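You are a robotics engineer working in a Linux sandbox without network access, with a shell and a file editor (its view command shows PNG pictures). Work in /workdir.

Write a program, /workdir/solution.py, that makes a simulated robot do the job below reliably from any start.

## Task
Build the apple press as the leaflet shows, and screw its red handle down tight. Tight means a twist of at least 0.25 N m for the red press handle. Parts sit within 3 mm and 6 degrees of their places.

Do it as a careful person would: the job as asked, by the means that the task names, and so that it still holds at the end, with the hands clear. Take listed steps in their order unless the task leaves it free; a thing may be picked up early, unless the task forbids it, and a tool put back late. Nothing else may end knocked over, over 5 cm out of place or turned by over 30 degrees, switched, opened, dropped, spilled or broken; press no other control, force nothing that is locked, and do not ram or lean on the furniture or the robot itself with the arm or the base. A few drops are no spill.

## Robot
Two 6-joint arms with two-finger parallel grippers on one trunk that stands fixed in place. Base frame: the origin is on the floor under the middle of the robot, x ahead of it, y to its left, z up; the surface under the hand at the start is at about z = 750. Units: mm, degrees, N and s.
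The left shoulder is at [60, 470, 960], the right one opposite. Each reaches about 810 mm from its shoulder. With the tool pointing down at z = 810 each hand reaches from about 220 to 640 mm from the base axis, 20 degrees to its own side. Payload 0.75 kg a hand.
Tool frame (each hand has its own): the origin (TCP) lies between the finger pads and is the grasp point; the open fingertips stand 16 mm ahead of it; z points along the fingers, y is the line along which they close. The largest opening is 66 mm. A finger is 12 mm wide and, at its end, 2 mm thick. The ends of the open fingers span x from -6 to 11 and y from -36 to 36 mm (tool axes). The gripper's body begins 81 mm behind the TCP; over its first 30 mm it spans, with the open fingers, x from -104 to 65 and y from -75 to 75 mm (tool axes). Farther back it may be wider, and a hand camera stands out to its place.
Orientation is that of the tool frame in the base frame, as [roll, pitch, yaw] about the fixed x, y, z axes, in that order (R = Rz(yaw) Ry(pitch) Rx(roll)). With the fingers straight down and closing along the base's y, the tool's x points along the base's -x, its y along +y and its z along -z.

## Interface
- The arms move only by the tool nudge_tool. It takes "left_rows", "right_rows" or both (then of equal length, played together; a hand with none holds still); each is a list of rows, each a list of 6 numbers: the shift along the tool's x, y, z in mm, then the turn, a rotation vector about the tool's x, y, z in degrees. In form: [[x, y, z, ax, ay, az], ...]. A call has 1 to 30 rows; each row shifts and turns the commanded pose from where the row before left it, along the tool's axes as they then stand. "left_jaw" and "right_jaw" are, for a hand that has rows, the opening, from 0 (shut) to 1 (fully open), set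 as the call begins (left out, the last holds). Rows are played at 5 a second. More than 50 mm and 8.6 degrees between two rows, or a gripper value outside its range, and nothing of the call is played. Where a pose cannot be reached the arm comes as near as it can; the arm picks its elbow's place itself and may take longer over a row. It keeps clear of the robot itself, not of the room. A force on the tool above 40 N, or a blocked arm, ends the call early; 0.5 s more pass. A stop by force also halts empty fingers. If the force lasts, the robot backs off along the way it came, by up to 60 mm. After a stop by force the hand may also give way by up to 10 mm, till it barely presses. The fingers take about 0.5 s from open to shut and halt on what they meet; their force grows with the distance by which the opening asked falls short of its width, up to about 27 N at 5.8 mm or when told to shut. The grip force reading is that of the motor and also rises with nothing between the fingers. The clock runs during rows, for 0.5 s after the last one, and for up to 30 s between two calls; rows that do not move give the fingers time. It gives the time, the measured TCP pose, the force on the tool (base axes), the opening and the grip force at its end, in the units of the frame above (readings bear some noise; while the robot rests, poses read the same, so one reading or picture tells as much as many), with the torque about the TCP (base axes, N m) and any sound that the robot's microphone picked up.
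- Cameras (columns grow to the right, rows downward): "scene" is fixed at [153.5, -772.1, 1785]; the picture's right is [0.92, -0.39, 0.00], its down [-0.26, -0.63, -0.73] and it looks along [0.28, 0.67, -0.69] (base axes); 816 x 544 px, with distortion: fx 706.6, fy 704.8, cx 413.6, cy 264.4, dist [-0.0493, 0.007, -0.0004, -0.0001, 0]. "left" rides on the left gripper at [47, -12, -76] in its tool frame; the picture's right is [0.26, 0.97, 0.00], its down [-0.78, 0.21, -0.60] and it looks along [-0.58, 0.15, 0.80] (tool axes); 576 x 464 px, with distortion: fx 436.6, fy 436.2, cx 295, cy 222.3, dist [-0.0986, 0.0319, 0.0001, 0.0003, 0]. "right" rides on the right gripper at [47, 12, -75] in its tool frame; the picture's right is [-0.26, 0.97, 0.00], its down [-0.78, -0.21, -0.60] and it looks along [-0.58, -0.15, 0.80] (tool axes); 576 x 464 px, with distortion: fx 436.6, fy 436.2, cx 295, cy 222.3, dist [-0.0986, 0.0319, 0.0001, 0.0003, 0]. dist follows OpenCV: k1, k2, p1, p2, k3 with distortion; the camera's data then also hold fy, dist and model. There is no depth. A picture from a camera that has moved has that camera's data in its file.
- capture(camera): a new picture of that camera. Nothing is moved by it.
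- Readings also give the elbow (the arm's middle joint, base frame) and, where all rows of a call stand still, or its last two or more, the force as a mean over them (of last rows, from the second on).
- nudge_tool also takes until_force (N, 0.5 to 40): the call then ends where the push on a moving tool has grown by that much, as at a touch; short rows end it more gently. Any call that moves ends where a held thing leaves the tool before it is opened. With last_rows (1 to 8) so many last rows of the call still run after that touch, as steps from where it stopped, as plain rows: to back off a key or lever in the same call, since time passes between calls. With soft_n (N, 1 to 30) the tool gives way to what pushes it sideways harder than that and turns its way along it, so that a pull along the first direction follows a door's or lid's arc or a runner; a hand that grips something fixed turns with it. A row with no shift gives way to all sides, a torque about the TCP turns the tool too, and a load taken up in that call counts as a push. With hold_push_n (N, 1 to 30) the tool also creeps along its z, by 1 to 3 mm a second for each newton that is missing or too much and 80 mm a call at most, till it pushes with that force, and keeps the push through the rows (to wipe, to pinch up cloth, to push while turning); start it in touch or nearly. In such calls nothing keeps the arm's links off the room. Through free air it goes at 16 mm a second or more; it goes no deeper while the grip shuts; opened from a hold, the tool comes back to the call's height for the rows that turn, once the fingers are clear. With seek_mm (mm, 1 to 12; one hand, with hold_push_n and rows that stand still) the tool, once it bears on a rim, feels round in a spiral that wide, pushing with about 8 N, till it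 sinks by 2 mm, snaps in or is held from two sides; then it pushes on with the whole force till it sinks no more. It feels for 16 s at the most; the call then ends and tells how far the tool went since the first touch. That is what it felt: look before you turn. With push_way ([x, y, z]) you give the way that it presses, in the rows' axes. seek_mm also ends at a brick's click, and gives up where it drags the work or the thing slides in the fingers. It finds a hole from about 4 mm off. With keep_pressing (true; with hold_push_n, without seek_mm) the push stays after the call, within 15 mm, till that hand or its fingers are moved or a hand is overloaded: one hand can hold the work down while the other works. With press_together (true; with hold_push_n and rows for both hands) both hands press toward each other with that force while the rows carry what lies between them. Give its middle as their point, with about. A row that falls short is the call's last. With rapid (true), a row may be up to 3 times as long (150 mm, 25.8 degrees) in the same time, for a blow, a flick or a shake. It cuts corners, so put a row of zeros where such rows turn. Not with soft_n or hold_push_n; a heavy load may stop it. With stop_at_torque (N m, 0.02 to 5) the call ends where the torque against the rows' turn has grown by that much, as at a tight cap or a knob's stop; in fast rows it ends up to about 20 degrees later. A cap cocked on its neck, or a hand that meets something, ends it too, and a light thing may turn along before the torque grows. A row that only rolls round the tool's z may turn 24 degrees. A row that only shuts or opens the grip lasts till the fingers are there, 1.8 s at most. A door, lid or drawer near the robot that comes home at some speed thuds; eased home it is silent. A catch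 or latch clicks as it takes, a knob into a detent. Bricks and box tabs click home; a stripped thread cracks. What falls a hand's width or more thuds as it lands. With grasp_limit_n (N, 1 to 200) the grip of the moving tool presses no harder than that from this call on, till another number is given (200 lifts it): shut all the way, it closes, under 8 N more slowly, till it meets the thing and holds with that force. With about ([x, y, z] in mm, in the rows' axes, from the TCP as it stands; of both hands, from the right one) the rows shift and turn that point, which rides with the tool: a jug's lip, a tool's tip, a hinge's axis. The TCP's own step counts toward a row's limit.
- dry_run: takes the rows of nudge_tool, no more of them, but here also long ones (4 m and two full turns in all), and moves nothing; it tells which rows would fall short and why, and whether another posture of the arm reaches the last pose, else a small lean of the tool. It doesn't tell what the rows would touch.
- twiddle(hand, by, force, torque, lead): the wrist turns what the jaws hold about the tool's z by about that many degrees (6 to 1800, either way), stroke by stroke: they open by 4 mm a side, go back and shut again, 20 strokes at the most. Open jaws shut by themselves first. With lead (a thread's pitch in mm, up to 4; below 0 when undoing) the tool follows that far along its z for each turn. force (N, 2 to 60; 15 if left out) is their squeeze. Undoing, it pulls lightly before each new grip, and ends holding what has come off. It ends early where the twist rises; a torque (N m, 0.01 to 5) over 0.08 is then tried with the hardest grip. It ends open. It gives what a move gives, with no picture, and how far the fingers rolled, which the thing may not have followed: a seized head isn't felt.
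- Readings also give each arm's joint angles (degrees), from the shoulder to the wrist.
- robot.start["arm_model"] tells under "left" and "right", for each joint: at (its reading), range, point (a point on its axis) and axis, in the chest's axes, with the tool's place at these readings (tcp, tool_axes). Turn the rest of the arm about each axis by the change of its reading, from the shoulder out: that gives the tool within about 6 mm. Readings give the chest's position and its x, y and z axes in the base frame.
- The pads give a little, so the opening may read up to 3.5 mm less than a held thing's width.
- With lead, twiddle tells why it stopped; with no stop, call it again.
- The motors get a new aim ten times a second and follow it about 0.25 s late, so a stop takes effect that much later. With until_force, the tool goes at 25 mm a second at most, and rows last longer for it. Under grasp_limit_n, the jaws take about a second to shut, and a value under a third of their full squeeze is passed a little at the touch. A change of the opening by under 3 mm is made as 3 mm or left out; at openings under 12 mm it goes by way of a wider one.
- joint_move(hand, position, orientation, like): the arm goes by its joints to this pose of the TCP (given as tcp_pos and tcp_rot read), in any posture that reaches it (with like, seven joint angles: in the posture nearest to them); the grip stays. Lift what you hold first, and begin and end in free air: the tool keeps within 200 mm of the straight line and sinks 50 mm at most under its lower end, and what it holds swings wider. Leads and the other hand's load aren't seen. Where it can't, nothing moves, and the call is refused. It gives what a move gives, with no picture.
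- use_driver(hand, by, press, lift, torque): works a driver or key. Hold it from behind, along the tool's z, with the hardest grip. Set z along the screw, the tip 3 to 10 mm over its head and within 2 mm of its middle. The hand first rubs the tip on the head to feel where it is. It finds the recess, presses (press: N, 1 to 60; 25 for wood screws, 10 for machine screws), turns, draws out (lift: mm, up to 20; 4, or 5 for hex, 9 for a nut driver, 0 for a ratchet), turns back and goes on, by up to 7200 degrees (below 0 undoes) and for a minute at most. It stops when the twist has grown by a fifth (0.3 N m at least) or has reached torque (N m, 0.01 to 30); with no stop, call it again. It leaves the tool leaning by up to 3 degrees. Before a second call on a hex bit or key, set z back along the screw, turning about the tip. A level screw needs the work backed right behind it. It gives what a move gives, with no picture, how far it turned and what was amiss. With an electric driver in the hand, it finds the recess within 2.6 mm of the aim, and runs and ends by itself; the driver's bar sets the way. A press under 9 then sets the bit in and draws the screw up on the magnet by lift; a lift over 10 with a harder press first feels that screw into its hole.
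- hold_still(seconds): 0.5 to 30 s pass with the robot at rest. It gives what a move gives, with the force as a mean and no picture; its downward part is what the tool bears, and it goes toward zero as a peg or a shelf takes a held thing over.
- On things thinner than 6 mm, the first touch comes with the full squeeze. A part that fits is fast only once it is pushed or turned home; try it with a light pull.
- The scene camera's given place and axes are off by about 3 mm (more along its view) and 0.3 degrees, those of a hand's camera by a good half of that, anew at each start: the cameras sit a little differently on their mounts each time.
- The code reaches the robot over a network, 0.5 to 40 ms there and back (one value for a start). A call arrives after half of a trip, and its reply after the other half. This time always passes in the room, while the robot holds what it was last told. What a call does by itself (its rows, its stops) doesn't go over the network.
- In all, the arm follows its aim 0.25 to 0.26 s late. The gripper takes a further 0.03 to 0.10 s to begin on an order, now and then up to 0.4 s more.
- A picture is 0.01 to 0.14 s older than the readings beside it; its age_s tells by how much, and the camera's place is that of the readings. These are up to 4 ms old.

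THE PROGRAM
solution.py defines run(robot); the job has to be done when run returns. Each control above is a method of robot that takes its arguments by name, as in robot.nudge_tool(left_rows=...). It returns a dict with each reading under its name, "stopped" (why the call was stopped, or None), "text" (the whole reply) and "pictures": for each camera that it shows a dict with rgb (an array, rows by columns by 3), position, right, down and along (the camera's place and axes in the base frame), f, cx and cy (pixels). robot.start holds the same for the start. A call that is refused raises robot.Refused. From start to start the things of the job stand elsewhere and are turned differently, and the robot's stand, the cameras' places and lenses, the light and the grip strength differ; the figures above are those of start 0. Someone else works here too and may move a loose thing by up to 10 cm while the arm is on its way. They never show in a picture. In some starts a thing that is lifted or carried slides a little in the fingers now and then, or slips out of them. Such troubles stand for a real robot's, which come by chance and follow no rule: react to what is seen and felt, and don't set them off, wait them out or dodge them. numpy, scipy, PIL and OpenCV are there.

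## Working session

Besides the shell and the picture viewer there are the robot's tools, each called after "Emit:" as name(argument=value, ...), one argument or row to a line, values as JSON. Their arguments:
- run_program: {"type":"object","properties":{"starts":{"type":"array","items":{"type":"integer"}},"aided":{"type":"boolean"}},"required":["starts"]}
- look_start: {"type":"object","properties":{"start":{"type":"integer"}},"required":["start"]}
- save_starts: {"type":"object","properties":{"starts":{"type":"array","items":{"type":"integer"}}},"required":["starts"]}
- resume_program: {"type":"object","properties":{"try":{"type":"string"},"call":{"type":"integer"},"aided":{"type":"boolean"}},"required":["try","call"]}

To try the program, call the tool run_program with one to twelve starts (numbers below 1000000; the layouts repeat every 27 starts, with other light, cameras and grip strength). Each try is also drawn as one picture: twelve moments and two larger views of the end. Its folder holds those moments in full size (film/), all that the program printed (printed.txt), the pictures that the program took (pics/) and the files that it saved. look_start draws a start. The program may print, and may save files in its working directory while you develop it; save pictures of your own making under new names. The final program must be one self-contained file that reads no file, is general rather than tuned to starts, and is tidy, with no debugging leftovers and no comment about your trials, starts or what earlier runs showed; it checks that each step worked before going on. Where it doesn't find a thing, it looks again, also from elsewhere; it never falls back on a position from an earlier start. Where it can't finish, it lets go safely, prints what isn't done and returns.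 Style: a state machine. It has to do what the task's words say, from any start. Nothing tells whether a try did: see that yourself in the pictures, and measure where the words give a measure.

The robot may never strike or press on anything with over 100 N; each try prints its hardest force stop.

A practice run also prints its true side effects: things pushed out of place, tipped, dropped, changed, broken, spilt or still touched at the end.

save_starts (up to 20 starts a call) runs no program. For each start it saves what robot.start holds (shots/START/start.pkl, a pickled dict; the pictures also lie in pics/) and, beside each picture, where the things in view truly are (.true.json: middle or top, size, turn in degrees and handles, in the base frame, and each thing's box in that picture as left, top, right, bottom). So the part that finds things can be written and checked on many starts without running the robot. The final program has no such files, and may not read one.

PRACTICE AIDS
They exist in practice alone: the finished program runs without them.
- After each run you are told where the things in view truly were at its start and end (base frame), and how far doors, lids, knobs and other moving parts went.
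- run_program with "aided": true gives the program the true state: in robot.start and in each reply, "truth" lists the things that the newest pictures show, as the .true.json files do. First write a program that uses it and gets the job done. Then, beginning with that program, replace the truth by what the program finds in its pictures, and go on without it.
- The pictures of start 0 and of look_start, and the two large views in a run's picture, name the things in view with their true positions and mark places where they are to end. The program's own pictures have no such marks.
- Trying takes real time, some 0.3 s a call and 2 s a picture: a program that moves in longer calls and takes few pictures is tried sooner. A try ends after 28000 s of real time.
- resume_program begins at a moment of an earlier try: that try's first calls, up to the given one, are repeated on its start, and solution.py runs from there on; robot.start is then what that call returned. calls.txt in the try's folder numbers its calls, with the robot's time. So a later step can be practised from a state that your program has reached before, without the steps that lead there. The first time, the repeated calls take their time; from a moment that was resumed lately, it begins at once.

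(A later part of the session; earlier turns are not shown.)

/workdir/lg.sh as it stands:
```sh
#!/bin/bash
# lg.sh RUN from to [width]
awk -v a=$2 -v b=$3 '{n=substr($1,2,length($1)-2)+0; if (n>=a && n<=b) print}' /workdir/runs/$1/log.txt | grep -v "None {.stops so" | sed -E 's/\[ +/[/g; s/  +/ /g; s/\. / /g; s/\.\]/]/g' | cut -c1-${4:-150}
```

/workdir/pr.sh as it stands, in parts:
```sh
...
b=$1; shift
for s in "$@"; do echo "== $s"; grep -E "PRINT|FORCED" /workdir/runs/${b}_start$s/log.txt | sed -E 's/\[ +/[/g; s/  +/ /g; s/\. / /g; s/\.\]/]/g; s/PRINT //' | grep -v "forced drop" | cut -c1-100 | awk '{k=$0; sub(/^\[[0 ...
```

```bash
cd /workdir; grep -c "shifted \(stand\|rack\)" runs/030_start1*/log.txt; grep "shifted \(stand\|rack\|pan\|floor\)" runs/030_start1*/log.txt | cut -c6-110; ./lg.sh 030_start107 0 47 150 | grep -v "jaws"
```

```text
runs/030_start103/log.txt:0
runs/030_start104/log.txt:0
runs/030_start105/log.txt:0
runs/030_start106/log.txt:0
runs/030_start107/log.txt:8
runs/030_start108/log.txt:0
runs/030_start109/log.txt:0
runs/030_start110/log.txt:1
runs/030_start111/log.txt:0
runs/030_start112/log.txt:0
runs/030_start113/log.txt:0
runs/030_start114/log.txt:0
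030_start103/log.txt:[57]   shifted pan [-2.5  3.8 -1.2 -1.   1.2  3.4]
030_start104/log.txt:[91]   shifted pan [-3.6  1.5 -1.1  1.3 -0.4 -2.3]
030_start105/log.txt:[63]   shifted pan [-2.7 -4.1 -4.1 -1.8 -1.2  2.8]
030_start106/log.txt:[63]   shifted pan [-4.1  2.1 -2.3  1.9  0.4 -3.6]
030_start106/log.txt:[77]   shifted pan [-0.8 -1.   4.6 -3.3  1.  -1.2]
030_start107/log.txt:[12]   shifted rack [ 6.2  0.7  0.  -0.3  0.1 -4.5]
030_start107/log.txt:[25]   shifted stand [-8.9 16.1 -0.1  0.1  0.   1.3]
030_start107/log.txt:[43]   shifted rack [ 4.  -9.9 -0.   0.2  0.   5.2]
030_start107/log.txt:[72]   shifted pan [-2.7 -6.4 -9.8 -0.9 -1.1 -2.6]
030_start107/log.txt:[77]   shifted pan [ 1.7 -3.1  3.1 -1.  -0.8  0.8]
030_start107/log.txt:[82]   shifted pan [ 6.1  3.6  4.5  1.  -0.3 -0.5]
030_start107/log.txt:[91]   shifted pan [-11.9 -11.7  -5.4  -1.5   1.1  11.7]
030_start107/log.txt:[103]   shifted pan [ 3.2  3.2 -0.6  0.4 -0.1 -2.4]
030_start107/log.txt:[112]   shifted pan [ 6.4 -1.1  0.9 -0.1  0.3 -3.8]
030_start107/log.txt:[116]   shifted stand [  0.7 -17.5  -0.1   0.    0.   -4.7]
030_start107/log.txt:[122]   shifted stand [-4.1  8.3 -0.2 -0.   0.   0.9]
030_start107/log.txt:[161]   shifted stand [-3.5  9.1  0.  -0.  -0.   2.4]
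030_start107/log.txt:[180]   shifted pan [ 1.   1.   4.7  3.1 -0.  -1. ]
030_start107/log.txt:[246]   shifted floor [ 3.7  2.1 -0.5  0.1  3.8  2.3]
030_start107/log.txt:[274]   shifted stand [-11.6  -7.5   0.    0.   -0.   -0.1]
030_start107/log.txt:[706]   shifted stand [-14.4  -6.9   0.   -0.   -0.    0.1]
030_start108/log.txt:[83]   shifted pan [-4.   1.8 -3.3  1.3  0.  -3.7]
030_start110/log.txt:[59]   shifted pan [-1.9 -4.1 -0.  -0.9 -0.2  3.4]
030_start110/log.txt:[443]   shifted stand [-12.2  -7.7   0.   -0.    0.   -0.1]
030_start111/log.txt:[66]   shifted pan [ 4.   3.  -0.3 -0.1  0.1 -3.5]
030_start111/log.txt:[115]   shifted floor [ 0.  -0.2 -6.8  0.2  0.4 -1.8]
[0] == survey seated 0 t 0.0
[1] swing l [65 -64 156 0 38 0] miss [-0.2 0.2 -0 0.4 -0.3 -0.4] w66.0
[2] swing r [0 -64 156 0 38 0] miss [-0.4 0.3 -0.1 0 0 -0.6] w66.0
[4] found s stand n504 s0.88 [530.8 128.6 761.5] yaw 0.3 tilt 0.0
[4] found s mat n195 s0.86 [487.9 129 761.2] yaw 0.2 tilt 0.1
[4] found s rack n1172 s0.76 [389.9 -135.9 762 ] yaw -179.7 tilt 0.1
[4] found s pan n389 s0.78 [596.2 355.5 761.9] yaw -170.4 tilt 0.0
[4] found s floor n597 s0.89 [410.1 535.1 762 ] yaw 86.4 tilt 0.0
[4] found s hoop n250 s0.91 [520.1 -45 762.3] yaw -0.1 tilt 0.0
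[4] found s piston n224 s0.90 [490.2 -270 762.7] yaw -0.1 tilt 0.1
[4] found s washer n81 s0.96 [415.6 127.7 762.5] yaw -0.8 tilt 0.1
[4] found s handle n112 s0.92 [416.7 332.5 762.5] yaw 92.7 tilt 0.1
[4] cpu 23
[4] == calibrate seated 0 t 6.6
[5] swing l [25 -28 116 33 -6 76] miss [0.3 -0.1 0.2 0.4 0.1 0 ] w66.0
[6] swing l [-15 16 120 65 -50 153] miss [-0.2 0 -0.2 -0.4 -0.1 0.5] w66.0
[8] see l rack nothing
[8] see l rack n54 s0.75 u0 d488 OK off [8.5 7.1 12.8 1.4 -1.9 0.1] sd [17.2 12.4 23.3 2.4 3.6 1.9]
[8] see l stand n464 s0.21 u13 d301 BAD off [1 14.7 5.5 -0.6 -0.4 -0.8] sd [2 4.9 5.1 0.5 1.3 0.6]
[8] see l stand n474 s0.22 u14 d296 BAD off [5.2 11.2 13.7 0.4 -3.6 -0.7] sd [2 4.9 5.1 0.5 1.3 0.6]
[9] swing l [-51 24 76 -57 22 -125] miss [-0 -0.1 0.2 -0.4 -0.1 0.2] w66.0
[10] swing l [-51 40 76 -57 22 -125] miss [-0.1 -0 -0.3 -0.8 0.4 0.9] w66.0
[12] see l rack n200 s0.28 u11 d254 BAD off [-0.8 -8 -7.8 -1 1.3 -0.2] sd [9.7 6 7.5 0.5 1.2 1.1]
[12] found l rack n193 s0.79 [383.3 -135.6 766.1] yaw 175.7 tilt 0.3
[12] shifted rack [6.2 0.7 0 -0.3 0.1 -4.5]
[13] swing l [-80 14 89 67 107 23] miss [0.1 -0.2 -0.1 0.4 0.1 -0.2] w66.0
[14] swing l [-80 30 89 67 107 23] miss [-0.1 -0.1 0.1 0.3 0.2 0.2] w66.0
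[16] see l stand n483 s0.79 u18 d425 OK off [15.3 9.3 15.8 0.9 -1.8 0.4] sd [9.3 7.1 8 1.1 1.4 0.6]
[17] swing l [-80 -22 103 66 107 23] miss [0.2 0.1 0.1 -0.5 -0.3 0.4] w66.0
[18] swing l [-81 7 93 -27 41 11] miss [-0.3 0 0.1 0.1 0.1 -0.1] w66.0
[19] swing l [-81 34 82 -120 -25 -1] miss [0.3 0.1 -0.2 -0.4 -0 -0.1] w66.0
[21] see l rack n171 s0.24 u5 d304 BAD off [-0.2 -0.2 0.9 0.3 -0.4 0.5] sd [1.9 2 2.3 0.4 0.5 0.3]
[21] see l rack n145 s0.44 u26 d307 BAD off [-2.3 0.1 -0.8 1.1 -0.6 1.2] sd [1.9 2 2.3 0.4 0.5 0.3]
[22] swing l [-58 6 80 -53 26 78] miss [0 -0.1 -0.2 1.1 0 -0.7] w66.0
[23] swing l [-36 30 40 15 78 157] miss [0.2 -0.2 0.7 -0.3 -0.4 0.6] w66.0
[25] see l stand n381 s0.20 u8 d455 BAD off [-2.7 3 -2.1 0.3 -0 -0.2] sd [3.4 3.4 1.4 0.4 0.5 0.4]
[25] found l stand n382 s0.82 [526.3 144.2 768.9] yaw 1.2 tilt 0.2
[25] shifted stand [-8.9 16.1 -0.1 0.1 0 1.3]
[26] swing r [24 -22 110 -28 10 -71] miss [0.2 -0.2 0.4 -0.2 -0.2 0.5] w66.0
[27] swing r [47 38 78 -56 -17 -142] miss [0.3 0.1 -0 1.5 0.4 -1.6] w66.0
[29] see r stand n335 s0.79 u6 d318 OK off [-3.1 -2.9 -8.5 -2.4 -4 2.9] sd [15.1 12.6 13.6 2.5 3.6 1.8]
[30] swing r [47 32 71 -97 -13 -95] miss [-0 -0.1 -0.2 1 0.3 -0.9] w66.0
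[31] swing r [46 39 61 5 108 5] miss [0.4 0 0.1 -0.8 -0.5 0.7] w66.0
[33] see r rack n229 s0.24 u11 d245 BAD off [8 -6.3 1.4 -0.5 -1.9 2.4] sd [9.3 6.9 2.1 1.2 1.6 1.1]
[33] see r rack n240 s0.23 u11 d246 BAD off [9.9 -6.8 0.7 -0.5 -2.2 2.4] sd [9.3 6.9 2.1 1.2 1.6 1.1]
[34] swing r [65 6 85 44 19 52] miss [-0.2 0.1 0 0.8 0.3 -0.3] w66.0
[35] swing r [83 39 72 83 -69 98] miss [0.1 0.1 -0.1 -1 0 0.6] w66.0
[37] see r stand n488 s0.82 u14 d423 OK off [9.5 31.3 27.9 4.5 -2.5 1.4] sd [6.7 11.3 9.2 1.3 1 1 ]
[38] swing r [83 23 73 86 -70 94] miss [-0 -0.1 -0.1 0 -0.2 -0.2] w66.0
[39] swing r [37 -27 105 -13 -82 110] miss [0 0.2 -0.2 -0.3 -0 0.2] w66.0
[40] swing r [-8 22 128 -112 -94 126] miss [0.2 -0 -0.1 0.1 -0.1 0 ] w66.0
[41] swing r [-8 38 128 -112 -94 126] miss [-0.1 -0.2 -0.1 -0.1 -0.1 0.1] w66.0
[43] see r rack n103 s0.29 u10 d307 BAD off [-2.6 -4.8 3.9 -0.6 0.2 0.1] sd [3.1 2.1 1.8 0.4 0.5 0.5]
[43] found r rack n164 s0.69 [377.6 -129.3 765.9] yaw -179.3 tilt 0.2
[43] shifted rack [4 -9.9 -0 0.2 0 5.2]
[44] swing r [16 -11 104 -40 -38 146] miss [-0.1 0.1 0.2 0.5 -0.2 -0.4] w66.0
[45] swing r [40 22 78 32 19 167] miss [0.1 0.1 0 -0.8 -0.1 0.9] w66.0
[47] see r stand n431 s0.81 u6 d442 OK off [2 -0.4 -2.8 -0.1 -0.3 -0.1] sd [2.1 1.5 1.6 0.4 0.3 0.3]
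[47] left [-0.73 0.27 -1.85 0.13 1.11 -0.02] [0.18 0.29 0.32 0.12 0.17 0.29] [-1.26 3.16 0.25 -0.29 0.14 0.13]
[47] right [-0.67 -0.71 0.7 4.72 1.03 0.96] [0.18 0.25 0.28 0.13 0.14 0.27] [-1.34 0.44 -1.08 -0.03 0.02 0.03]
[47] cpu 26
[47] == choose seated 0 t 114.2
[47] == inspect seated 0 t 114.2
```

```bash
cd /workdir; ./lg.sh 030_start110 436 462 150 | grep -v "jaws\|glide\|see . stave"; echo; ./lg.sh 030_start107 270 282 150 | grep -v "jaws\|glide\|see . stave"; echo;  ./lg.sh 030_start107 702 716 150 | grep -v "jaws\|glide\|see . stave"
```

```text
[438] height -1.1
[438] == release seated 11 t 637.6
[441] == check seated 11 t 642.3
[443] see l pan n89 s0.90 u0 d502 OK off [-0.4 -0.2 -0.1 0 0 -0 ] sd [0.8 0.5 0.7 0.2 0.2 0.2]
[443] see l floor n80 s0.68 u4 d499 OK off [0.3 0.4 -0.1 0.2 -0.4 0.2] sd [0.8 0.5 0.6 0.2 0.2 0.2]
[443] see l rack n325 s0.71 u2 d367 OK off [-0.1 -0.3 0.2 -0 -0.2 0.1] sd [0.5 0.3 0.6 0.2 0.3 0.2]
[443] see l stand n71 s0.48 u7 d520 BAD off [1.6 0.8 -0.4 0 0.1 0.1] sd [0.9 0.6 0.5 0.2 0.2 0.2]
[443] found l stand n84 s0.72 [523.6 173.6 760.9] yaw 0.1 tilt 0.4
[443] shifted stand [-12.2 -7.7 0 -0 0 -0.1]
[443] placed [0 0 0 -0 0 0]
[443] == plan seated 11 t 643.3
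[443] move left stave at [366 -18 761] w8 lean 0 merit 7.7 final True rest 0 to [471 174 796] [-58 55 42 0 83 32] [-36 35 72 0 72 55]
[443] == approach seated 11 t 643.3
[444] swing r [0 -64 156 0 38 0] miss [0.3 0.7 -0.5 -0.7 0.3 0.7] w12.8
[445] swing l [-70 6 85 -55 31 6] miss [-0.2 0 -0.3 0.5 0.1 -0.1] w65.6
[446] swing l [-62 38 52 -18 71 23] miss [0.2 0 0.1 -0.7 -0.2 0.4] w65.6
[447] swing l [-61 42 48 -13 76 25] miss [-0 -0.1 0.3 -0.1 -0.2 -0.1] w65.6
[448] swing l [-60 46 44 -9 81 28] miss [0 -0 0.2 0.2 -0.2 0 ] w65.6
[449] swing l [-59 50 40 -4 86 30] miss [0 0.1 -0.3 -0 0.2 0.1] w65.6
[450] swing l [-58 54 36 0 90 32] miss [-0 -0.3 0.4 -0.1 -0.4 -0.1] w65.6
[452] see l rack n268 s0.66 u3 d239 OK off [-0.4 0.2 -0.4 0.4 0.1 0 ] sd [0.6 0.6 0.6 0.3 0.3 0.2]
[452] see l hoop n31 s1.00 u0 d269 OK off [0 -0 -0 0 0 -0] sd [0.4 0.3 0.5 0.2 0.3 2.3]
[452] see l handle nothing
[452] == grasp seated 11 t 655.4
[457] == carry seated 11 t 663.0
[457] follow l stave n10 from [365 -20 883] to [470 171 984] zmax 993 xmin 376
[458] == post seated 11 t 666.4
[459] swing r [33 -23 110 -12 26 46] miss [-0.5 -0.1 0.1 0.4 -0.2 -0.5] w12.8
[460] swing r [66 20 77 -23 14 91] miss [0.3 -0 -0.1 -0 0.3 0.1] w12.8
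[461] swing r [66 36 77 -23 14 91] miss [-0.2 -0.1 -0.1 -0.6 -0.5 0.7] w12.8
[462] == align seated 11 t 673.2

[270] swing l [-18 27 76 -54 61 -77] miss [-0.4 0 -0.1 0.1 0.2 0.3] w40.9
[271] swing l [-66 42 62 32 65 -76] miss [0 -0 -0.1 0.1 0 -0 ] w40.9
[274] see l pan n166 s0.89 u54 d312 BAD off [-4.9 1.5 3.9 -0.3 -0.2 -0.2] sd [0.9 0.9 0.9 0.3 0.3 0.3]
[274] see l pan n167 s0.89 u15 d314 OK off [-6.3 1 3.3 -0.4 0 -0.6] sd [2.8 3.7 3.5 0.6 0.4 0.5]
[274] see l floor n172 s0.60 u8 d310 BAD off [-0.5 1.6 1 -0 -1 -0.2] sd [0.7 1 0.9 0.4 0.5 0.4]
[274] see l stand n86 s0.45 u4 d331 BAD off [1.2 1.2 -0.8 0.3 0.1 -0.1] sd [1 0.7 0.6 0.3 0.3 0.3]
[274] found l stand n91 s0.69 [517.3 120.5 763.6] yaw -0.4 tilt 0.2
[274] shifted stand [-11.6 -7.5 0 0 -0 -0.1]
[274] see l hoop n104 s0.95 u86 d275 BAD off [1.3 11.6 -2.1 0.4 0.3 0.8] sd [1.5 1.3 0.8 0.3 0.3 8 ]
[274] found l hoop n102 s0.96 [515.6 -47.8 764.7] yaw -1.4 tilt 0.2
[274] see l washer nothing
[274] == plan seated 2 t 455.5
[274] move left stave at [413 -25 765] w20 lean 32 merit 4.3 final True rest 0 to [562 94 798] [-64 49 57 32 63 -75] [-38 38 68 6 42 -11]
[274] == approach seated 2 t 455.5
[275] swing l [-66 44 59 32 67 -75] miss [0 -0 0.1 -0.1 -0.1 -0 ] w66.0
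[277] see l pan n163 s0.24 u20 d300 BAD off [-0.7 1.7 1.9 -0.1 0.8 -0.4] sd [0.8 0.7 0.6 0.2 0.3 0.4]
[277] found l pan n122 s0.90 [531.2 127.2 794.7] yaw -178.7 tilt 0.3
[277] see l floor n129 s0.61 u6 d313 BAD off [0.1 0.9 0.5 -0.1 -0.8 -1.2] sd [0.6 0.9 0.8 0.4 0.4 3.5]
[277] see l stand n82 s0.50 u2 d331 BAD off [0.3 0.7 -0.4 0.1 0.1 -0.5] sd [0.9 0.6 0.5 0.2 0.2 3.5]
[277] see l hoop n108 s0.93 u3 d274 OK off [0.5 -0.4 -0.1 0.2 0.2 -1.6] sd [0.7 0.3 0.5 0.2 0.3 7.9]
[277] see l washer nothing
[277] == grasp seated 2 t 458.6

[704] == check seated 12 t 1067.4
[706] see l pan n160 s0.81 u2 d492 OK off [0 0.3 0.4 -0 -0.1 -0.1] sd [0.9 0.5 0.5 0.2 0.2 0.2]
[706] see l floor n179 s0.63 u4 d489 OK off [-0.5 1.6 0.9 -0.1 -0.1 -0 ] sd [0.5 0.9 0.5 0.2 0.2 0.2]
[706] see l rack n290 s0.75 u5 d371 OK off [-0.6 -0 -0.8 -0.3 0 0.3] sd [0.6 0.3 0.5 0.2 0.3 0.2]
[706] see l stand n75 s0.47 u11 d509 BAD off [1.2 0.3 -0.1 -0 0.3 0.3] sd [0.9 0.5 0.5 0.2 0.2 0.2]
[706] found l stand n80 s0.69 [519.7 120.6 761 ] yaw -0.7 tilt 0.2
[706] shifted stand [-14.4 -6.9 0 -0 -0 0.1]
[706] placed [0 0 0 0 -0 -0]
[706] == plan seated 12 t 1068.4
[706] move left stave at [363 -25 762] w8 lean 12 merit 6.8 final True rest 0 to [494 166 796] [-56 46 60 -8 64 37] [-39 37 70 12 69 -72]
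[706] == approach seated 12 t 1068.4
[707] swing r [0 -64 156 0 38 0] miss [-0 0.5 -0.6 -0.1 0.2 -0.3] w12.9
[708] swing l [-56 41 60 -8 69 37] miss [0 0 -0.2 0.1 -0.2 0.2] w66.0
[710] see l rack n311 s0.70 u5 d272 OK off [-0.3 -0.3 -0.4 -0.6 -0.1 -0 ] sd [0.6 0.6 0.6 0.3 0.2 0.2]
[710] see l hoop n48 s0.97 u3 d276 OK off [0.3 -0.4 0.1 0 0.2 -0.1] sd [0.4 0.3 0.5 0.2 0.3 3.4]
[710] see l washer nothing
[710] == grasp seated 12 t 1075.6
[715] == carry seated 12 t 1083.0
[715] follow l stave n11 from [362 -27 885] to [495 166 986] zmax 995 xmin 375
[716] == post seated 12 t 1088.8
```

```bash
cd /workdir; cat src/e_belief.py; sed -n '/^class Fit/,$p' src/c_vision.py
```

```text
# ---------------------------------------------------------------- what is known of the world

class Belief:
    """A Kalman filter over the arms' hidden errors and the poses of cameras and things."""

    def __init__(self):
        self.P, self.nodes = np.zeros((0, 0)), []

    def add(self, node, spread):
        n = len(self.P)
        self.P = np.pad(self.P, (0, len(spread)))
        self.P[n:, n:] = np.diag(np.square(spread))
        self.nodes.append(node)
        return np.arange(n, len(self.P))

    def fade(self, rows, keep, spread):
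        """Some errors keep a share of their values and take on new ones of this spread."""
        self.P[rows] *= np.reshape(keep, (-1, 1))
        self.P[:, rows] *= keep
        self.P[rows, rows] += np.square(spread)

    def relative(self, node, to):
        """The pose of node in the frame of another, and how it depends on the errors."""
        T = inv(to.pose()) @ node.pose()
        return T, node.sensitivity() - adjoint(inv(T)) @ to.sensitivity()

    def spread(self, node, to):
        H = self.relative(node, to)[1]
        return H @ self.P @ H.T

    def learn(self, H, prior, fit):
        gain = self.P @ H.T @ inv(prior)
        self.P -= gain @ (prior - inv(inv(prior) + fit.information)) @ gain.T
        self.P = (self.P + self.P.T) / 2
        change = gain @ fit.off
        for node in self.nodes:
            node.correct(change[node.rows])


class Thing:
    """A part or a camera. Its pose T is given in its parent: a thing, an arm or, if None, the room."""

    def __init__(self, belief, name):
        self.belief, self.name, self.kind = belief, name, KINDS.get(name)
        self.parent, self.T, self.seated, self.near = None, None, False, None
        self.rows = belief.add(self, np.zeros(6))

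    def put(self, parent, T, spread, frame=np.eye(4)):
        self.parent, self.T = parent, T
        self.belief.fade(self.rows, 0.0, 0.0)
        self.loosen(spread, frame)

    def lose(self):
        """Forgets the pose, but for the place where the thing was last believed to be."""
        self.near = self.pose()[:3, 3]
        self.parent = self.T = None

    def relabel(self, F):
        """Goes over to the frame F of a thing that looks the same in it."""
        A, P = adjoint(inv(F)), self.belief.P
        self.T = self.T @ F
        P[self.rows] = A @ P[self.rows]
        P[:, self.rows] = P[:, self.rows] @ A.T

    def loosen(self, spread, frame=np.eye(4)):
        """Adds to the doubt about the pose; spread is meant in a frame that is given in the thing's own."""
        root = adjoint(frame) * spread
        self.belief.P[np.ix_(self.rows, self.rows)] += root @ root.T

    def pose(self):
        return self.T if self.parent is None else self.parent.pose() @ self.T

    def sensitivity(self):
        if self.parent is None:
            H = np.zeros((6, len(self.belief.P)))
        else:
            H = adjoint(inv(self.T)) @ self.parent.sensitivity()
        H[:, self.rows] += np.eye(6)
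        return H

    def correct(self, change):
        if self.T is not None:
            self.T = self.T @ small(change)
class Fit:
    """A shape's pose in a picture, refined from a guess under a normal prior about T0."""
    NOISE = 0.5

    def __init__(self, picture, shape, T0, prior, others, guess, scales=(2.5, 1.8, 1.2, 1.0, 1.0)):
        self.T, self.score, self.merit, self.count = guess, 0.0, -1.0, 0
        self.contour = contour = Contour(picture, shape, guess, others)
        if len(contour) < 8:
            return
        stiffness = inv(prior)
        for scale in scales:
            offset, weight = contour.offsets(scale)
            weighted = contour.across.T * weight / self.NOISE ** 2 / max(1.0, weight.sum() / 40)
            self.information, pull = weighted @ contour.across, weighted @ offset
            off = twist(inv(T0) @ self.T)
            step = np.linalg.solve(self.information + stiffness, pull - stiffness @ off)
            self.T = self.T @ small(step)
            contour.place(self.T)
        self.off = twist(inv(T0) @ self.T)
        self.surprise = self.off @ stiffness @ self.off
        self.weight = contour.offsets(1.0)[1]
        self.score, self.count = self.weight.mean(), len(contour)
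        self.merit = self.score - 0.004 * self.surprise

    def variety(self):
        """The least share of the matched edges that runs across any one direction; near 0 if they form one line."""
        normals = self.contour.normals
        return np.linalg.eigvalsh(normals.T * self.weight @ normals / (self.weight.sum() + 1e-9))[0]


def search(picture, shape, T0, prior, others, rng):
    """The best fit within the prior: annealed sampling on the edge map, then refinement."""
    contour = Contour(picture, shape, T0, others)
    if len(contour) < 8:
        return Fit(picture, shape, T0, prior, others, T0)
    root, stiffness = np.linalg.cholesky(prior), inv(prior)
    metric = contour.across.T @ contour.across / len(contour)
    extents = np.sqrt(np.maximum(np.linalg.eigvalsh(root.T @ metric @ root), 0))
    scale = 1.5
    while np.prod(np.maximum(1, 2.2 * extents / scale)) > 2500:
        scale *= 1.25
    twists = 1.2 * rng.standard_normal((5000, 6)) @ root.T
    twists[0] = 0
    while True:
        merit = contour.match(twists, scale) - 0.004 * ((twists @ stiffness) * twists).sum(axis=1)
        best = twists[distinct(twists @ np.linalg.cholesky(metric + 1e-6 * np.eye(6)), merit, 12, 0.8 * scale, 400)]
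        if scale < 1.2:
            break
        jitter = np.linalg.cholesky(inv(stiffness + metric / (0.45 * scale) ** 2))
        twists = np.repeat(best, 130, axis=0)
        twists += rng.standard_normal(twists.shape) @ jitter.T * (np.arange(len(twists)) % 130 > 0)[:, None]
        scale /= 1.4
    fits = [Fit(picture, shape, T0, prior, others, T0 @ small(d)) for d in best[:4]]
    first = max(fits, key=lambda fit: fit.merit)
    return Fit(picture, shape, T0, prior, others, first.T, (1.5, 1.0, 1.0))


def scan(picture, view, kind, rests, area, paint, others, rng):
    """Looks for a part all over an area of the room (view: room to camera), lying as in rests.

    Gives (merit, pose in the room) of the best places, best first.
    """
    step = float(np.clip(kind.shape.radius / 12, 3, 8))
    grid = np.stack(np.meshgrid(np.arange(*area[:2], step), np.arange(*area[2:], step), [0.0]), -1).reshape(-1, 3)
    shares = np.array([picture.share(paint, apply(view, grid[:, None] + apply(rest, kind.core))) for rest in rests])
    around = np.stack(np.meshgrid(*[np.arange(-24, 24.1, 2.0)] * 2, [0.0]), -1).reshape(-1, 3)
    seeds = []
    while len(seeds) < 240 and shares.max() > 0.3:
        r, g = np.unravel_index(shares.argmax(), shares.shape)
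        shares[r, np.abs(grid - grid[g]).max(axis=1) < 36] = 0
        W = pose(grid[g]) @ rests[r]
        contour = Contour(picture, kind.shape, view @ W, others)
        if len(contour) >= 12:
            scale = max(1.5, 2 * picture.focal[0] / (view @ W)[2, 3])
            merits = (contour.match(np.c_[around @ W[:3, :3], 0 * around], scale)
                      + 0.5 * picture.share(paint, apply(view, around[:, None] + apply(W, kind.core))))
            seeds.append((merits.max(), pose(around[merits.argmax()]) @ W))
    found = []
    for _, W in sorted(seeds, key=lambda seed: -seed[0])[:6]:
        level = adjoint(pose(R=W[:3, :3].T))
        prior = level @ np.diag(np.square([4, 4, 1.5, 1, 1, 6])) @ level.T
        fit = search(picture, kind.shape, view @ W, prior, others, rng)
        found.append((fit.score + 0.5 * picture.share(paint, apply(fit.T, kind.core)), inv(view) @ fit.T))
    return sorted(found, key=lambda place: -place[0])


class Ground:
    """The heights of some bodies' tops over an area, a cell to the square millimetre."""

    def __init__(self, bodies, area, level):
        self.origin, self.size = area[::2], (area[1::2] - area[::2]).astype(int)
        heights = np.full(self.size[::-1], level, np.float32)
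        solids = [apply(T, corners) for shape, T in bodies for corners in shape.solids]
        for corners in sorted(solids, key=lambda corners: corners[:, 2].max()):
            outline = cv2.convexHull((corners[:, :2] - self.origin).round().astype(np.int32))
            cv2.fillConvexPoly(heights, outline, corners[:, 2].max())
        self.heights = cv2.erode(heights, np.ones((3, 3), np.uint8)).T

    def under(self, points):
        cells = np.clip(points[..., :2] - self.origin, 0, self.size - 1).astype(int)
        return self.heights[cells[..., 0], cells[..., 1]]

    def drop(self, kind, W):
        """Lets the poses W down till the part touches; gives how far (mm) its middle then overhangs its support."""
        skin = apply(W, kind.skin)
        gaps = skin[..., 2] - self.under(skin)
        least = gaps.min(axis=1)
        W[:, 2, 3] -= least
        levers = (skin - skin.mean(axis=1, keepdims=True)) @ circle(1, 0, 8).T
        return np.maximum(0, -(levers - 6 * (gaps - least[:, None])[..., None]).max(axis=1).min(axis=1))

    def level(self, kind, W):
        """The pose near W in which the part stands or lies plainly on something level; None if there is none."""
        ups = np.array([(rest @ turn('z', a))[2, :3] for rest in [np.eye(4)] + kind.toppled for a in range(0, 360, kind.sides)])
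        up = W[:3, :3] @ ups[(ups @ W[2, :3]).argmax()]
        middle = apply(W, kind.shape.middle)
        V = (pose(middle) @ small(np.r_[0, 0, 0, unit(np.cross(up, UP)) * np.arccos(min(up[2], 1)) / RAD]) @ pose(-middle) @ W)[None]
        return V[0] if up[2] > 0.9 and self.drop(kind, V)[0] < 1 else None


def rummage(picture, view, kind, ground, paint, rng):
    """Poses in the room, likeliest first, in which a part lies anyhow on the ground and covers the paint."""
    spots = rng.uniform([*ground.origin, 0], [*ground.origin + ground.size, kind.shape.radius / 2], (200000, 3))
    spots[:, 2] += ground.under(spots)
    spots, n = spots[picture.share(paint, apply(view, spots)[:, None]) > 0.8], 9000
    if not len(spots):
        return []
    W = (turn('z', rng.uniform(0, 360, n)) @ turn('x', rng.normal(0, 25, n) * rng.integers(2, size=n))
         @ turn('z', rng.uniform(0, 360, n)) @ rng.choice([np.eye(4)] + kind.toppled, n))
    W[:, :3, 3] = rng.choice(spots, n) - np.einsum('nij,nj->ni', W[:, :3, :3], rng.choice(kind.core, n))
    middle, extents = kind.skin.mean(axis=0), kind.skin.std(axis=0)
    rims = np.flatnonzero(~kind.shape.hides(900 * UP, kind.shape.points, -0.25))
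    rims = rng.choice(rims[norm(kind.shape.points[rims, :2], axis=1) > 40], 48) if kind.colour == GREY else ()
    for reach in (7, 5, 3, 2, 1.2, 0):
        overhang = ground.drop(kind, W)
        middles, axes = apply(W, middle[None])[:, 0], W[:, :3, :3]
        size = norm(np.einsum('ni,nij->nj', unit(middles - inv(view)[:3, 3]), axes) * extents.min() / extents, axis=1)
        merits = (2 * picture.share(paint, apply(view @ W, kind.core)) - 1) * size ** 0.5 - 0.003 * overhang
        if len(rims):
            merits = 0.35 * merits + picture.lined(view @ W, kind.shape.points[rims], kind.shape.tangents[rims], 1.2 + 0.7 * reach)
        best = distinct(np.c_[middles, (axes * extents @ axes.swapaxes(1, 2)).reshape(-1, 9)], merits, 24, 9 + reach)
        if not reach:
            return [W[k] for k in best if merits[k] > 0]
        best = np.repeat(best, 120)
        steps = rng.normal(0, reach, (len(best), 6)) * (np.arange(len(best)) % 120 > 0)[:, None]
        W = W[best]
        W[:, :3, :3] = W[:, :3, :3] @ Rotation.from_rotvec(steps[:, 3:] / kind.gyration).as_matrix()
        W[:, :3, 3] = middles[best] + steps[:, :3] - W[:, :3, :3] @ middle
```

```bash
cd /workdir; for f in runs/0{23,24,25,28,29,30}_start*/log.txt; do echo -n "$(echo $f | cut -c6-17) "; awk '/== calibrate/{on=1} /== choose/{exit} on && /see . (rack|stand) n[0-9]/{printf "%s%s%s/%s%s ", $3,substr($4,1,1),substr($5,2),substr($6,3),($9=="OK"?"":"!")}' $f; echo; done | awk '{n=gsub(/!/,"!"); if (n>0) print; else c++} END{print c, "clean"}' | cut -c1-230
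```

```text
023_start67/ lr314/.62! ls499/.84 lr271/.62! ls394/.90 lr162/.71 ls430/.85 rs471/.77 rr135/.65 rs350/.73 rr245/.82 rs393/.83 
023_start71/ lr56/.71 ls395/.80 lr192/.50! ls309/.68 lr152/.75 lr110/.76 ls329/.65 rs422/.78 rr183/.72 rs483/.83 rr246/.82 rs223/.73 rs401/.80 
023_start73/ lr105/.96 ls429/.86 lr216/.77 ls344/.80 lr147/.76 lr89/.86 ls336/.82 rs465/.88 rr296/.55! rs488/.86 rr184/.77 rs153/.84 rs438/.87 
023_start76/ lr214/.59! ls418/.77 lr228/.64 ls335/.65 lr124/.73 ls428/.78 rs489/.85 rr177/.59! rs299/.75 rr150/.80 rs414/.85 
023_start77/ ls410/.73 lr181/.65 ls457/.78 lr210/.67 ls94/.60! lr162/.82 ls432/.68 rs465/.84 rr224/.81 rs342/.77 rr136/.86 rs111/.90 rs409/.83 
024_start26/ ls408/.85 lr200/.72 lr102/.91 ls379/.76 lr196/.82 ls138/.85 ls396/.84 rs472/.84 rr181/.59! rs394/.78 rr178/.75 rs332/.85 
025_start79/ ls215/.82 lr192/.58! ls461/.83 lr194/.73 ls39/.98 lr127/.91 ls341/.78 rs361/.84 rr129/.71 rs422/.81 rr218/.73 rs150/.86 rs403/.81 
025_start85/ ls444/.81 lr225/.61! lr70/.95 ls386/.72 lr240/.77 ls413/.83 rs467/.84 rr230/.58! rs214/.78 rr145/.79 rs342/.83 rs411/.75 
025_start89/ lr70/.88 ls477/.82 lr212/.77 ls388/.76 lr217/.80 ls426/.86 rs494/.85 rr166/.58! rs355/.80 rr218/.76 rs374/.84 
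028_start94/ ls494/.82 lr169/.42! ls424/.85 lr160/.82 ls77/.86 lr124/.91 ls461/.81 rs441/.74 rr208/.67 rs314/.64 rr201/.72 rs425/.80 
028_start95/ lr40/.78 ls403/.86 lr243/.75 ls315/.80 lr140/.77 lr84/.85 ls394/.87 rs423/.81 rr149/.58! rs487/.83 rr191/.75 rs457/.78 
029_start92/ lr10/.49! ls414/.90 lr144/.74 ls288/.81 lr188/.87 ls429/.91 rs415/.88 rr277/.62 rs449/.78 rr172/.76 rs141/.83 rs353/.83 
029_start94/ lr368/.67 ls421/.83 lr234/.57! ls425/.85 lr115/.73 lr113/.86 ls361/.80 rs428/.82 rr156/.60! rs477/.78 rr196/.67 rs64/.83 rs522/.84 
030_start103 ls447/.89 lr147/.66 ls364/.91 lr222/.78 lr200/.92 ls414/.88 rs406/.82 rr160/.62! rs474/.84 rr120/.73 rs199/.90 rs408/.82 
030_start105 ls444/.82 lr182/.57! ls256/.74 lr200/.80 ls391/.74 rs373/.84 rr198/.71 rs426/.87 rr151/.77 rs365/.75 
030_start107 lr54/.75 ls464/.21! ls474/.22! lr200/.28! ls483/.79 lr171/.24! lr145/.44! ls381/.20! rs335/.79 rr229/.24! rr240/.23! rs488/.82 rr103/.29! rs431/.81 
030_start112 ls396/.74 lr185/.77 ls429/.80 lr209/.68 lr136/.79 ls449/.60! rs465/.86 rr136/.49! rr134/.49! rs501/.88 rr136/.83 rs142/.79 rs295/.81 
030_start113 ls402/.87 lr220/.71 ls98/.96 ls386/.74 lr241/.74 lr132/.84 ls404/.72 rs506/.82 rr197/.62! rs394/.75 rr98/.82 rs142/.86 rs420/.81 
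41 clean
```

```bash
cd /workdir; ./lg.sh 030_start114 706 745 150 | grep -v "jaws\|swing\|see . \(stave\|rack\|pan\|floor\|stand\)"; echo; ./lg.sh 030_start103 186 200 170 | grep -v "jaws\|see . \(stave\|rack\|pan\|floor\|stand\)"
```

```text
[706] == align seated 16 t 1059.4
[708] see r washer n87 s0.82 u15 d239 OK off [5.4 3.2 -1.4 0.7 -1 -0 ] sd [1.7 1.2 1.6 2 2.6 1.3]
[708] shifted washer [4.6 2.7 -0.9 0.7 -1 -0 ]
[709] glide l miss [-2 -0.8 -0.1] [0.2 0.1 -0.4] F [8 -3 0] w31.2
[709] == lower seated 16 t 1061.7
[710] glide l miss [-1.6 -1 -1.1] [-0.1 0.3 -0.2] F [1 0 1] w30.8
[711] glide l miss [-0.3 -0.3 -1.3] [-0.1 0.2 0 ] F [-6 2 0] w30.8
[712] glide l miss [0.1 0.5 -1.1] [0.7 -0.8 -0.3] push3 F [1 -1 8] w30.4
[712] height 12.0
[712] == release seated 16 t 1065.5
[713] glide l miss [-0.1 -0.3 0.2] [-0 -0.1 -0.1] F [2 -1 1] w30.4
[715] glide l miss [1 -0.8 2.4] [-0.4 -0.5 -0 ] F [0 0 -3] w36.3
[715] == check seated 16 t 1069.9
[717] see r washer n110 s0.55 u35 d249 BAD off [-0.2 -0 13.6 0.6 -4.6 -0 ] sd [0.9 0.9 3 1.2 1.2 2 ]
[722] see r washer n71 s0.33 u8 d256 BAD off [0 -2.4 -8 -1.8 1.2 0 ] sd [1.1 1.1 5 3 3 3 ]
[727] see l washer n71 s0.52 u20 d215 BAD off [-2.9 -1.2 -11.9 6.3 1.3 -2.4] sd [1 1.1 5 3 3 3 ]
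[727] PRINT check: the washer is not in its place
[727] == recover seated 16 t 1088.1
[727] == inspect seated 16 t 1088.1
[730] see l handle nothing
[730] see l washer n93 s0.44 u6 d163 BAD off [-1.6 -1.6 2.5 -2.8 0.9 1.6] sd [1 1 5 3 3 3]
[730] == search seated 16 t 1091.0
[737] found s washer n87 s0.95 [530.4 187.4 921.5] yaw 136.6 tilt 55.4
[737] == inspect seated 16 t 1100.6
[740] see l handle nothing
[740] see l washer n109 s0.76 u18 d157 OK off [-1.4 1.3 11.8 0.6 6.3 -15.2] sd [0.8 0.9 4 3.2 2.6 17.6]
[740] == found seated 16 t 1105.3
[740] == plan seated 16 t 1105.3
[740] move left washer at [529 177 927] w32 lean 32 merit 7.5 final True rest 0 to [529 177 909] [-45 36 66 36 73 17] [-33 21 90 3 37 -4]
[740] cpu 17
[740] == approach seated 16 t 1105.3
[744] see l washer n109 s0.79 u2 d144 OK off [-0.5 -0 -0.6 -0.1 0.4 -2.2] sd [0.7 0.7 0.7 0.4 0.5 15.4]
[744] see l handle nothing
[744] == grasp seated 16 t 1126.7

[186] glide l miss [-0 0.5 -0.5] [0.2 0.1 0.2] F [1 -2 -1] w18.8
[188] glide l miss [0.5 0.4 1.7] [0.2 -0.2 0.1] F [5 -3 -2] w23.8
[188] == check seated 3 t 302.5
[190] placed [0 0 0 -0 -0 0]
[190] == choose seated 4 t 303.6
[190] == plan seated 4 t 303.6
[190] move left stave at [359 -162 762] w8 lean 52 merit 3.9 final True rest 0 to [580 81 795] [-58 54 58 -53 32 70] [-24 54 52 -55 62 89]
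[190] == approach seated 4 t 303.6
[191] swing r [30 -55 145 76 26 -33] miss [0 -0.1 0.3 0.2 -0.3 -0.1] w66.0
[191] PRINT approach: no free way for the left arm
[191] == recover seated 4 t 306.6
[192] glide l miss [-0.6 0 -1.1] [-0.2 -0.2 -0 ] F [4 -2 -1] w23.8
[192] == inspect seated 4 t 313.7
[193] swing r [42 -6 140 81 21 22] miss [-0.1 -0.1 0 0.3 -0 -0.2] w66.0
[195] see r hoop n75 s0.94 u1 d387 OK off [0.3 0.1 0 -0.1 0 -4.1] sd [0.9 0.3 0.6 0.2 0.3 8 ]
[195] == found seated 4 t 316.6
[195] == plan seated 4 t 316.6
[195] move left stave at [359 -162 762] w8 lean 52 merit 3.8 final True rest 0 to [581 82 795] [-57 54 59 -55 31 -108] [-23 54 52 -55 62 -91]
[195] == approach seated 4 t 316.6
[196] swing r [30 -55 145 83 21 21] miss [-0.1 0.2 -0.1 -1.7 0.1 1.7] w66.0
[197] swing l [-32 18 87 -40 34 54] miss [0 -0 -0 0.3 0 -0.5] w23.8
[198] swing l [-51 33 85 -63 33 -96] miss [0.1 0.1 -0.2 -0 -0.1 0.2] w23.8
[199] swing l [-54 42 75 -61 32 -100] miss [-0.1 -0.2 0.3 0 -0 -0.2] w23.8
[200] swing l [-55 45 71 -60 31 -101] miss [0.1 0.1 -0.1 0.5 0.1 -0.6] w23.8
```

```bash
cd /workdir; for s in $(seq 103 114); do echo "-- $s: $(awk '/== choose seated 0/{on=1} /== choose seated 1 /{exit} on && /height|placed|push3/{ $1=""; printf "%s |", $0}' runs/030_start$s/log.txt | sed -E 's/\[ +/[/g; s/  +/ /g; s/glide l miss//g' | cut -c1-220)"; done
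```

```text
-- 103:  height 40.4 |  [-1. 1.2 -3.8] [0.4 0.4 0.5] push3 F [1 -2 -1] w3.3 | height 21.8 | placed [0.1 0.8 2.5 -0.3 -0. 2. ] |
-- 104:   [0.7 0.6 1.2] [0.1 -0.2 0.2] push3 F [-2 2 15] w3.4 | height 1.3 | placed [0.4 0.1 1.4 0.1 0.1 0.3] | height 44.9 |  [-1.3 -0.1 -3.9] [0.2 0.3 -0.2] push3 F [1 -2 -1] w3.3 | height 21.3 | placed [-0.4 0.6 0.7 0.1 0.3 -
-- 105:  height 41.7 |  [-1.5 -0.1 -2.7] [-1. 0.2 0.8] push3 F [2 -3 0] w3.2 | height 25.5 | placed [-0.1 0.4 0.9 -0. -0.1 0.8] |
-- 106:  height 41.4 |  [-3.6 -0.9 -2.4] [0.7 0. -1.6] push3 F [1 0 3] w2.6 | height 28.0 | placed [-0.2 0.1 0.9 -0.1 -0.1 -0. ] |
-- 107:   [-0.3 0.4 -0.1] [0.3 0.1 0.2] push3 F [0 0 4] w3.0 | height -0.3 | placed [6.4 -1.1 0.9 -0.1 0.3 -3.8] | height 41.7 |  [0.5 -0.6 -1.5] [-0.6 0. 0.4] push3 F [-2 1 2] w3.0 | height 28.6 | placed [0.4 0.5 0.6 -0.1 -0. 1
-- 108:   [-0. 0.5 1.2] [0. -0. 0.] push3 F [-5 2 12] w3.2 | height 1.3 | placed [-0.1 -0. 1.6 0.2 0.2 0.2] | height 41.5 |  [-2.3 -0.2 -4.2] [0.2 0.5 -0.4] push3 F [0 0 -1] w3.2 | height 21.4 | placed [0.2 0.6 0.8 -0.1 -0.1 0.7
-- 109:  height 43.2 |  [-0.9 0.4 -3.3] [0.3 -0.2 -0.1] push3 F [1 -2 0] w3.2 | height 21.8 | placed [0.5 0.3 1.1 -0. -0.1 0.5] |
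-- 110:  height 42.3 |  [-1.2 -1.2 -1.7] [-0.6 -0. 0.7] push3 F [4 -1 0] w2.8 | height 24.3 | placed [-0.4 0.3 0.9 -0.3 0.3 2.7] |
-- 111:  height 42.7 |  [-0.3 1. -3.5] [0.3 -0.7 -0.9] push3 F [0 -2 0] w3.2 | height 22.5 | placed [0.5 0.6 1. 0. -0.1 -1.1] |
-- 112:  height 42.0 |  [-1.4 -0.8 -2.7] [-0.8 0.3 0.8] push3 F [2 -1 0] w3.1 | height 23.2 | placed [0.5 0.5 0.9 0. 0. -0.3] |
-- 113:  height 42.1 |  [-1.9 0.1 -3.4] [-0.2 0.6 0.7] push3 F [2 0 -1] w3.4 | height 21.9 | placed [0.3 0.6 0.8 -0.2 -0.2 -0.6] |
-- 114:  height 42.3 |  [0. 1.1 -4.8] [0.4 -0.5 -0.7] push3 F [-1 -2 1] w3.1 | height 20.8 | placed [0.4 0.8 1.2 0. -0.1 -1.2] |
```

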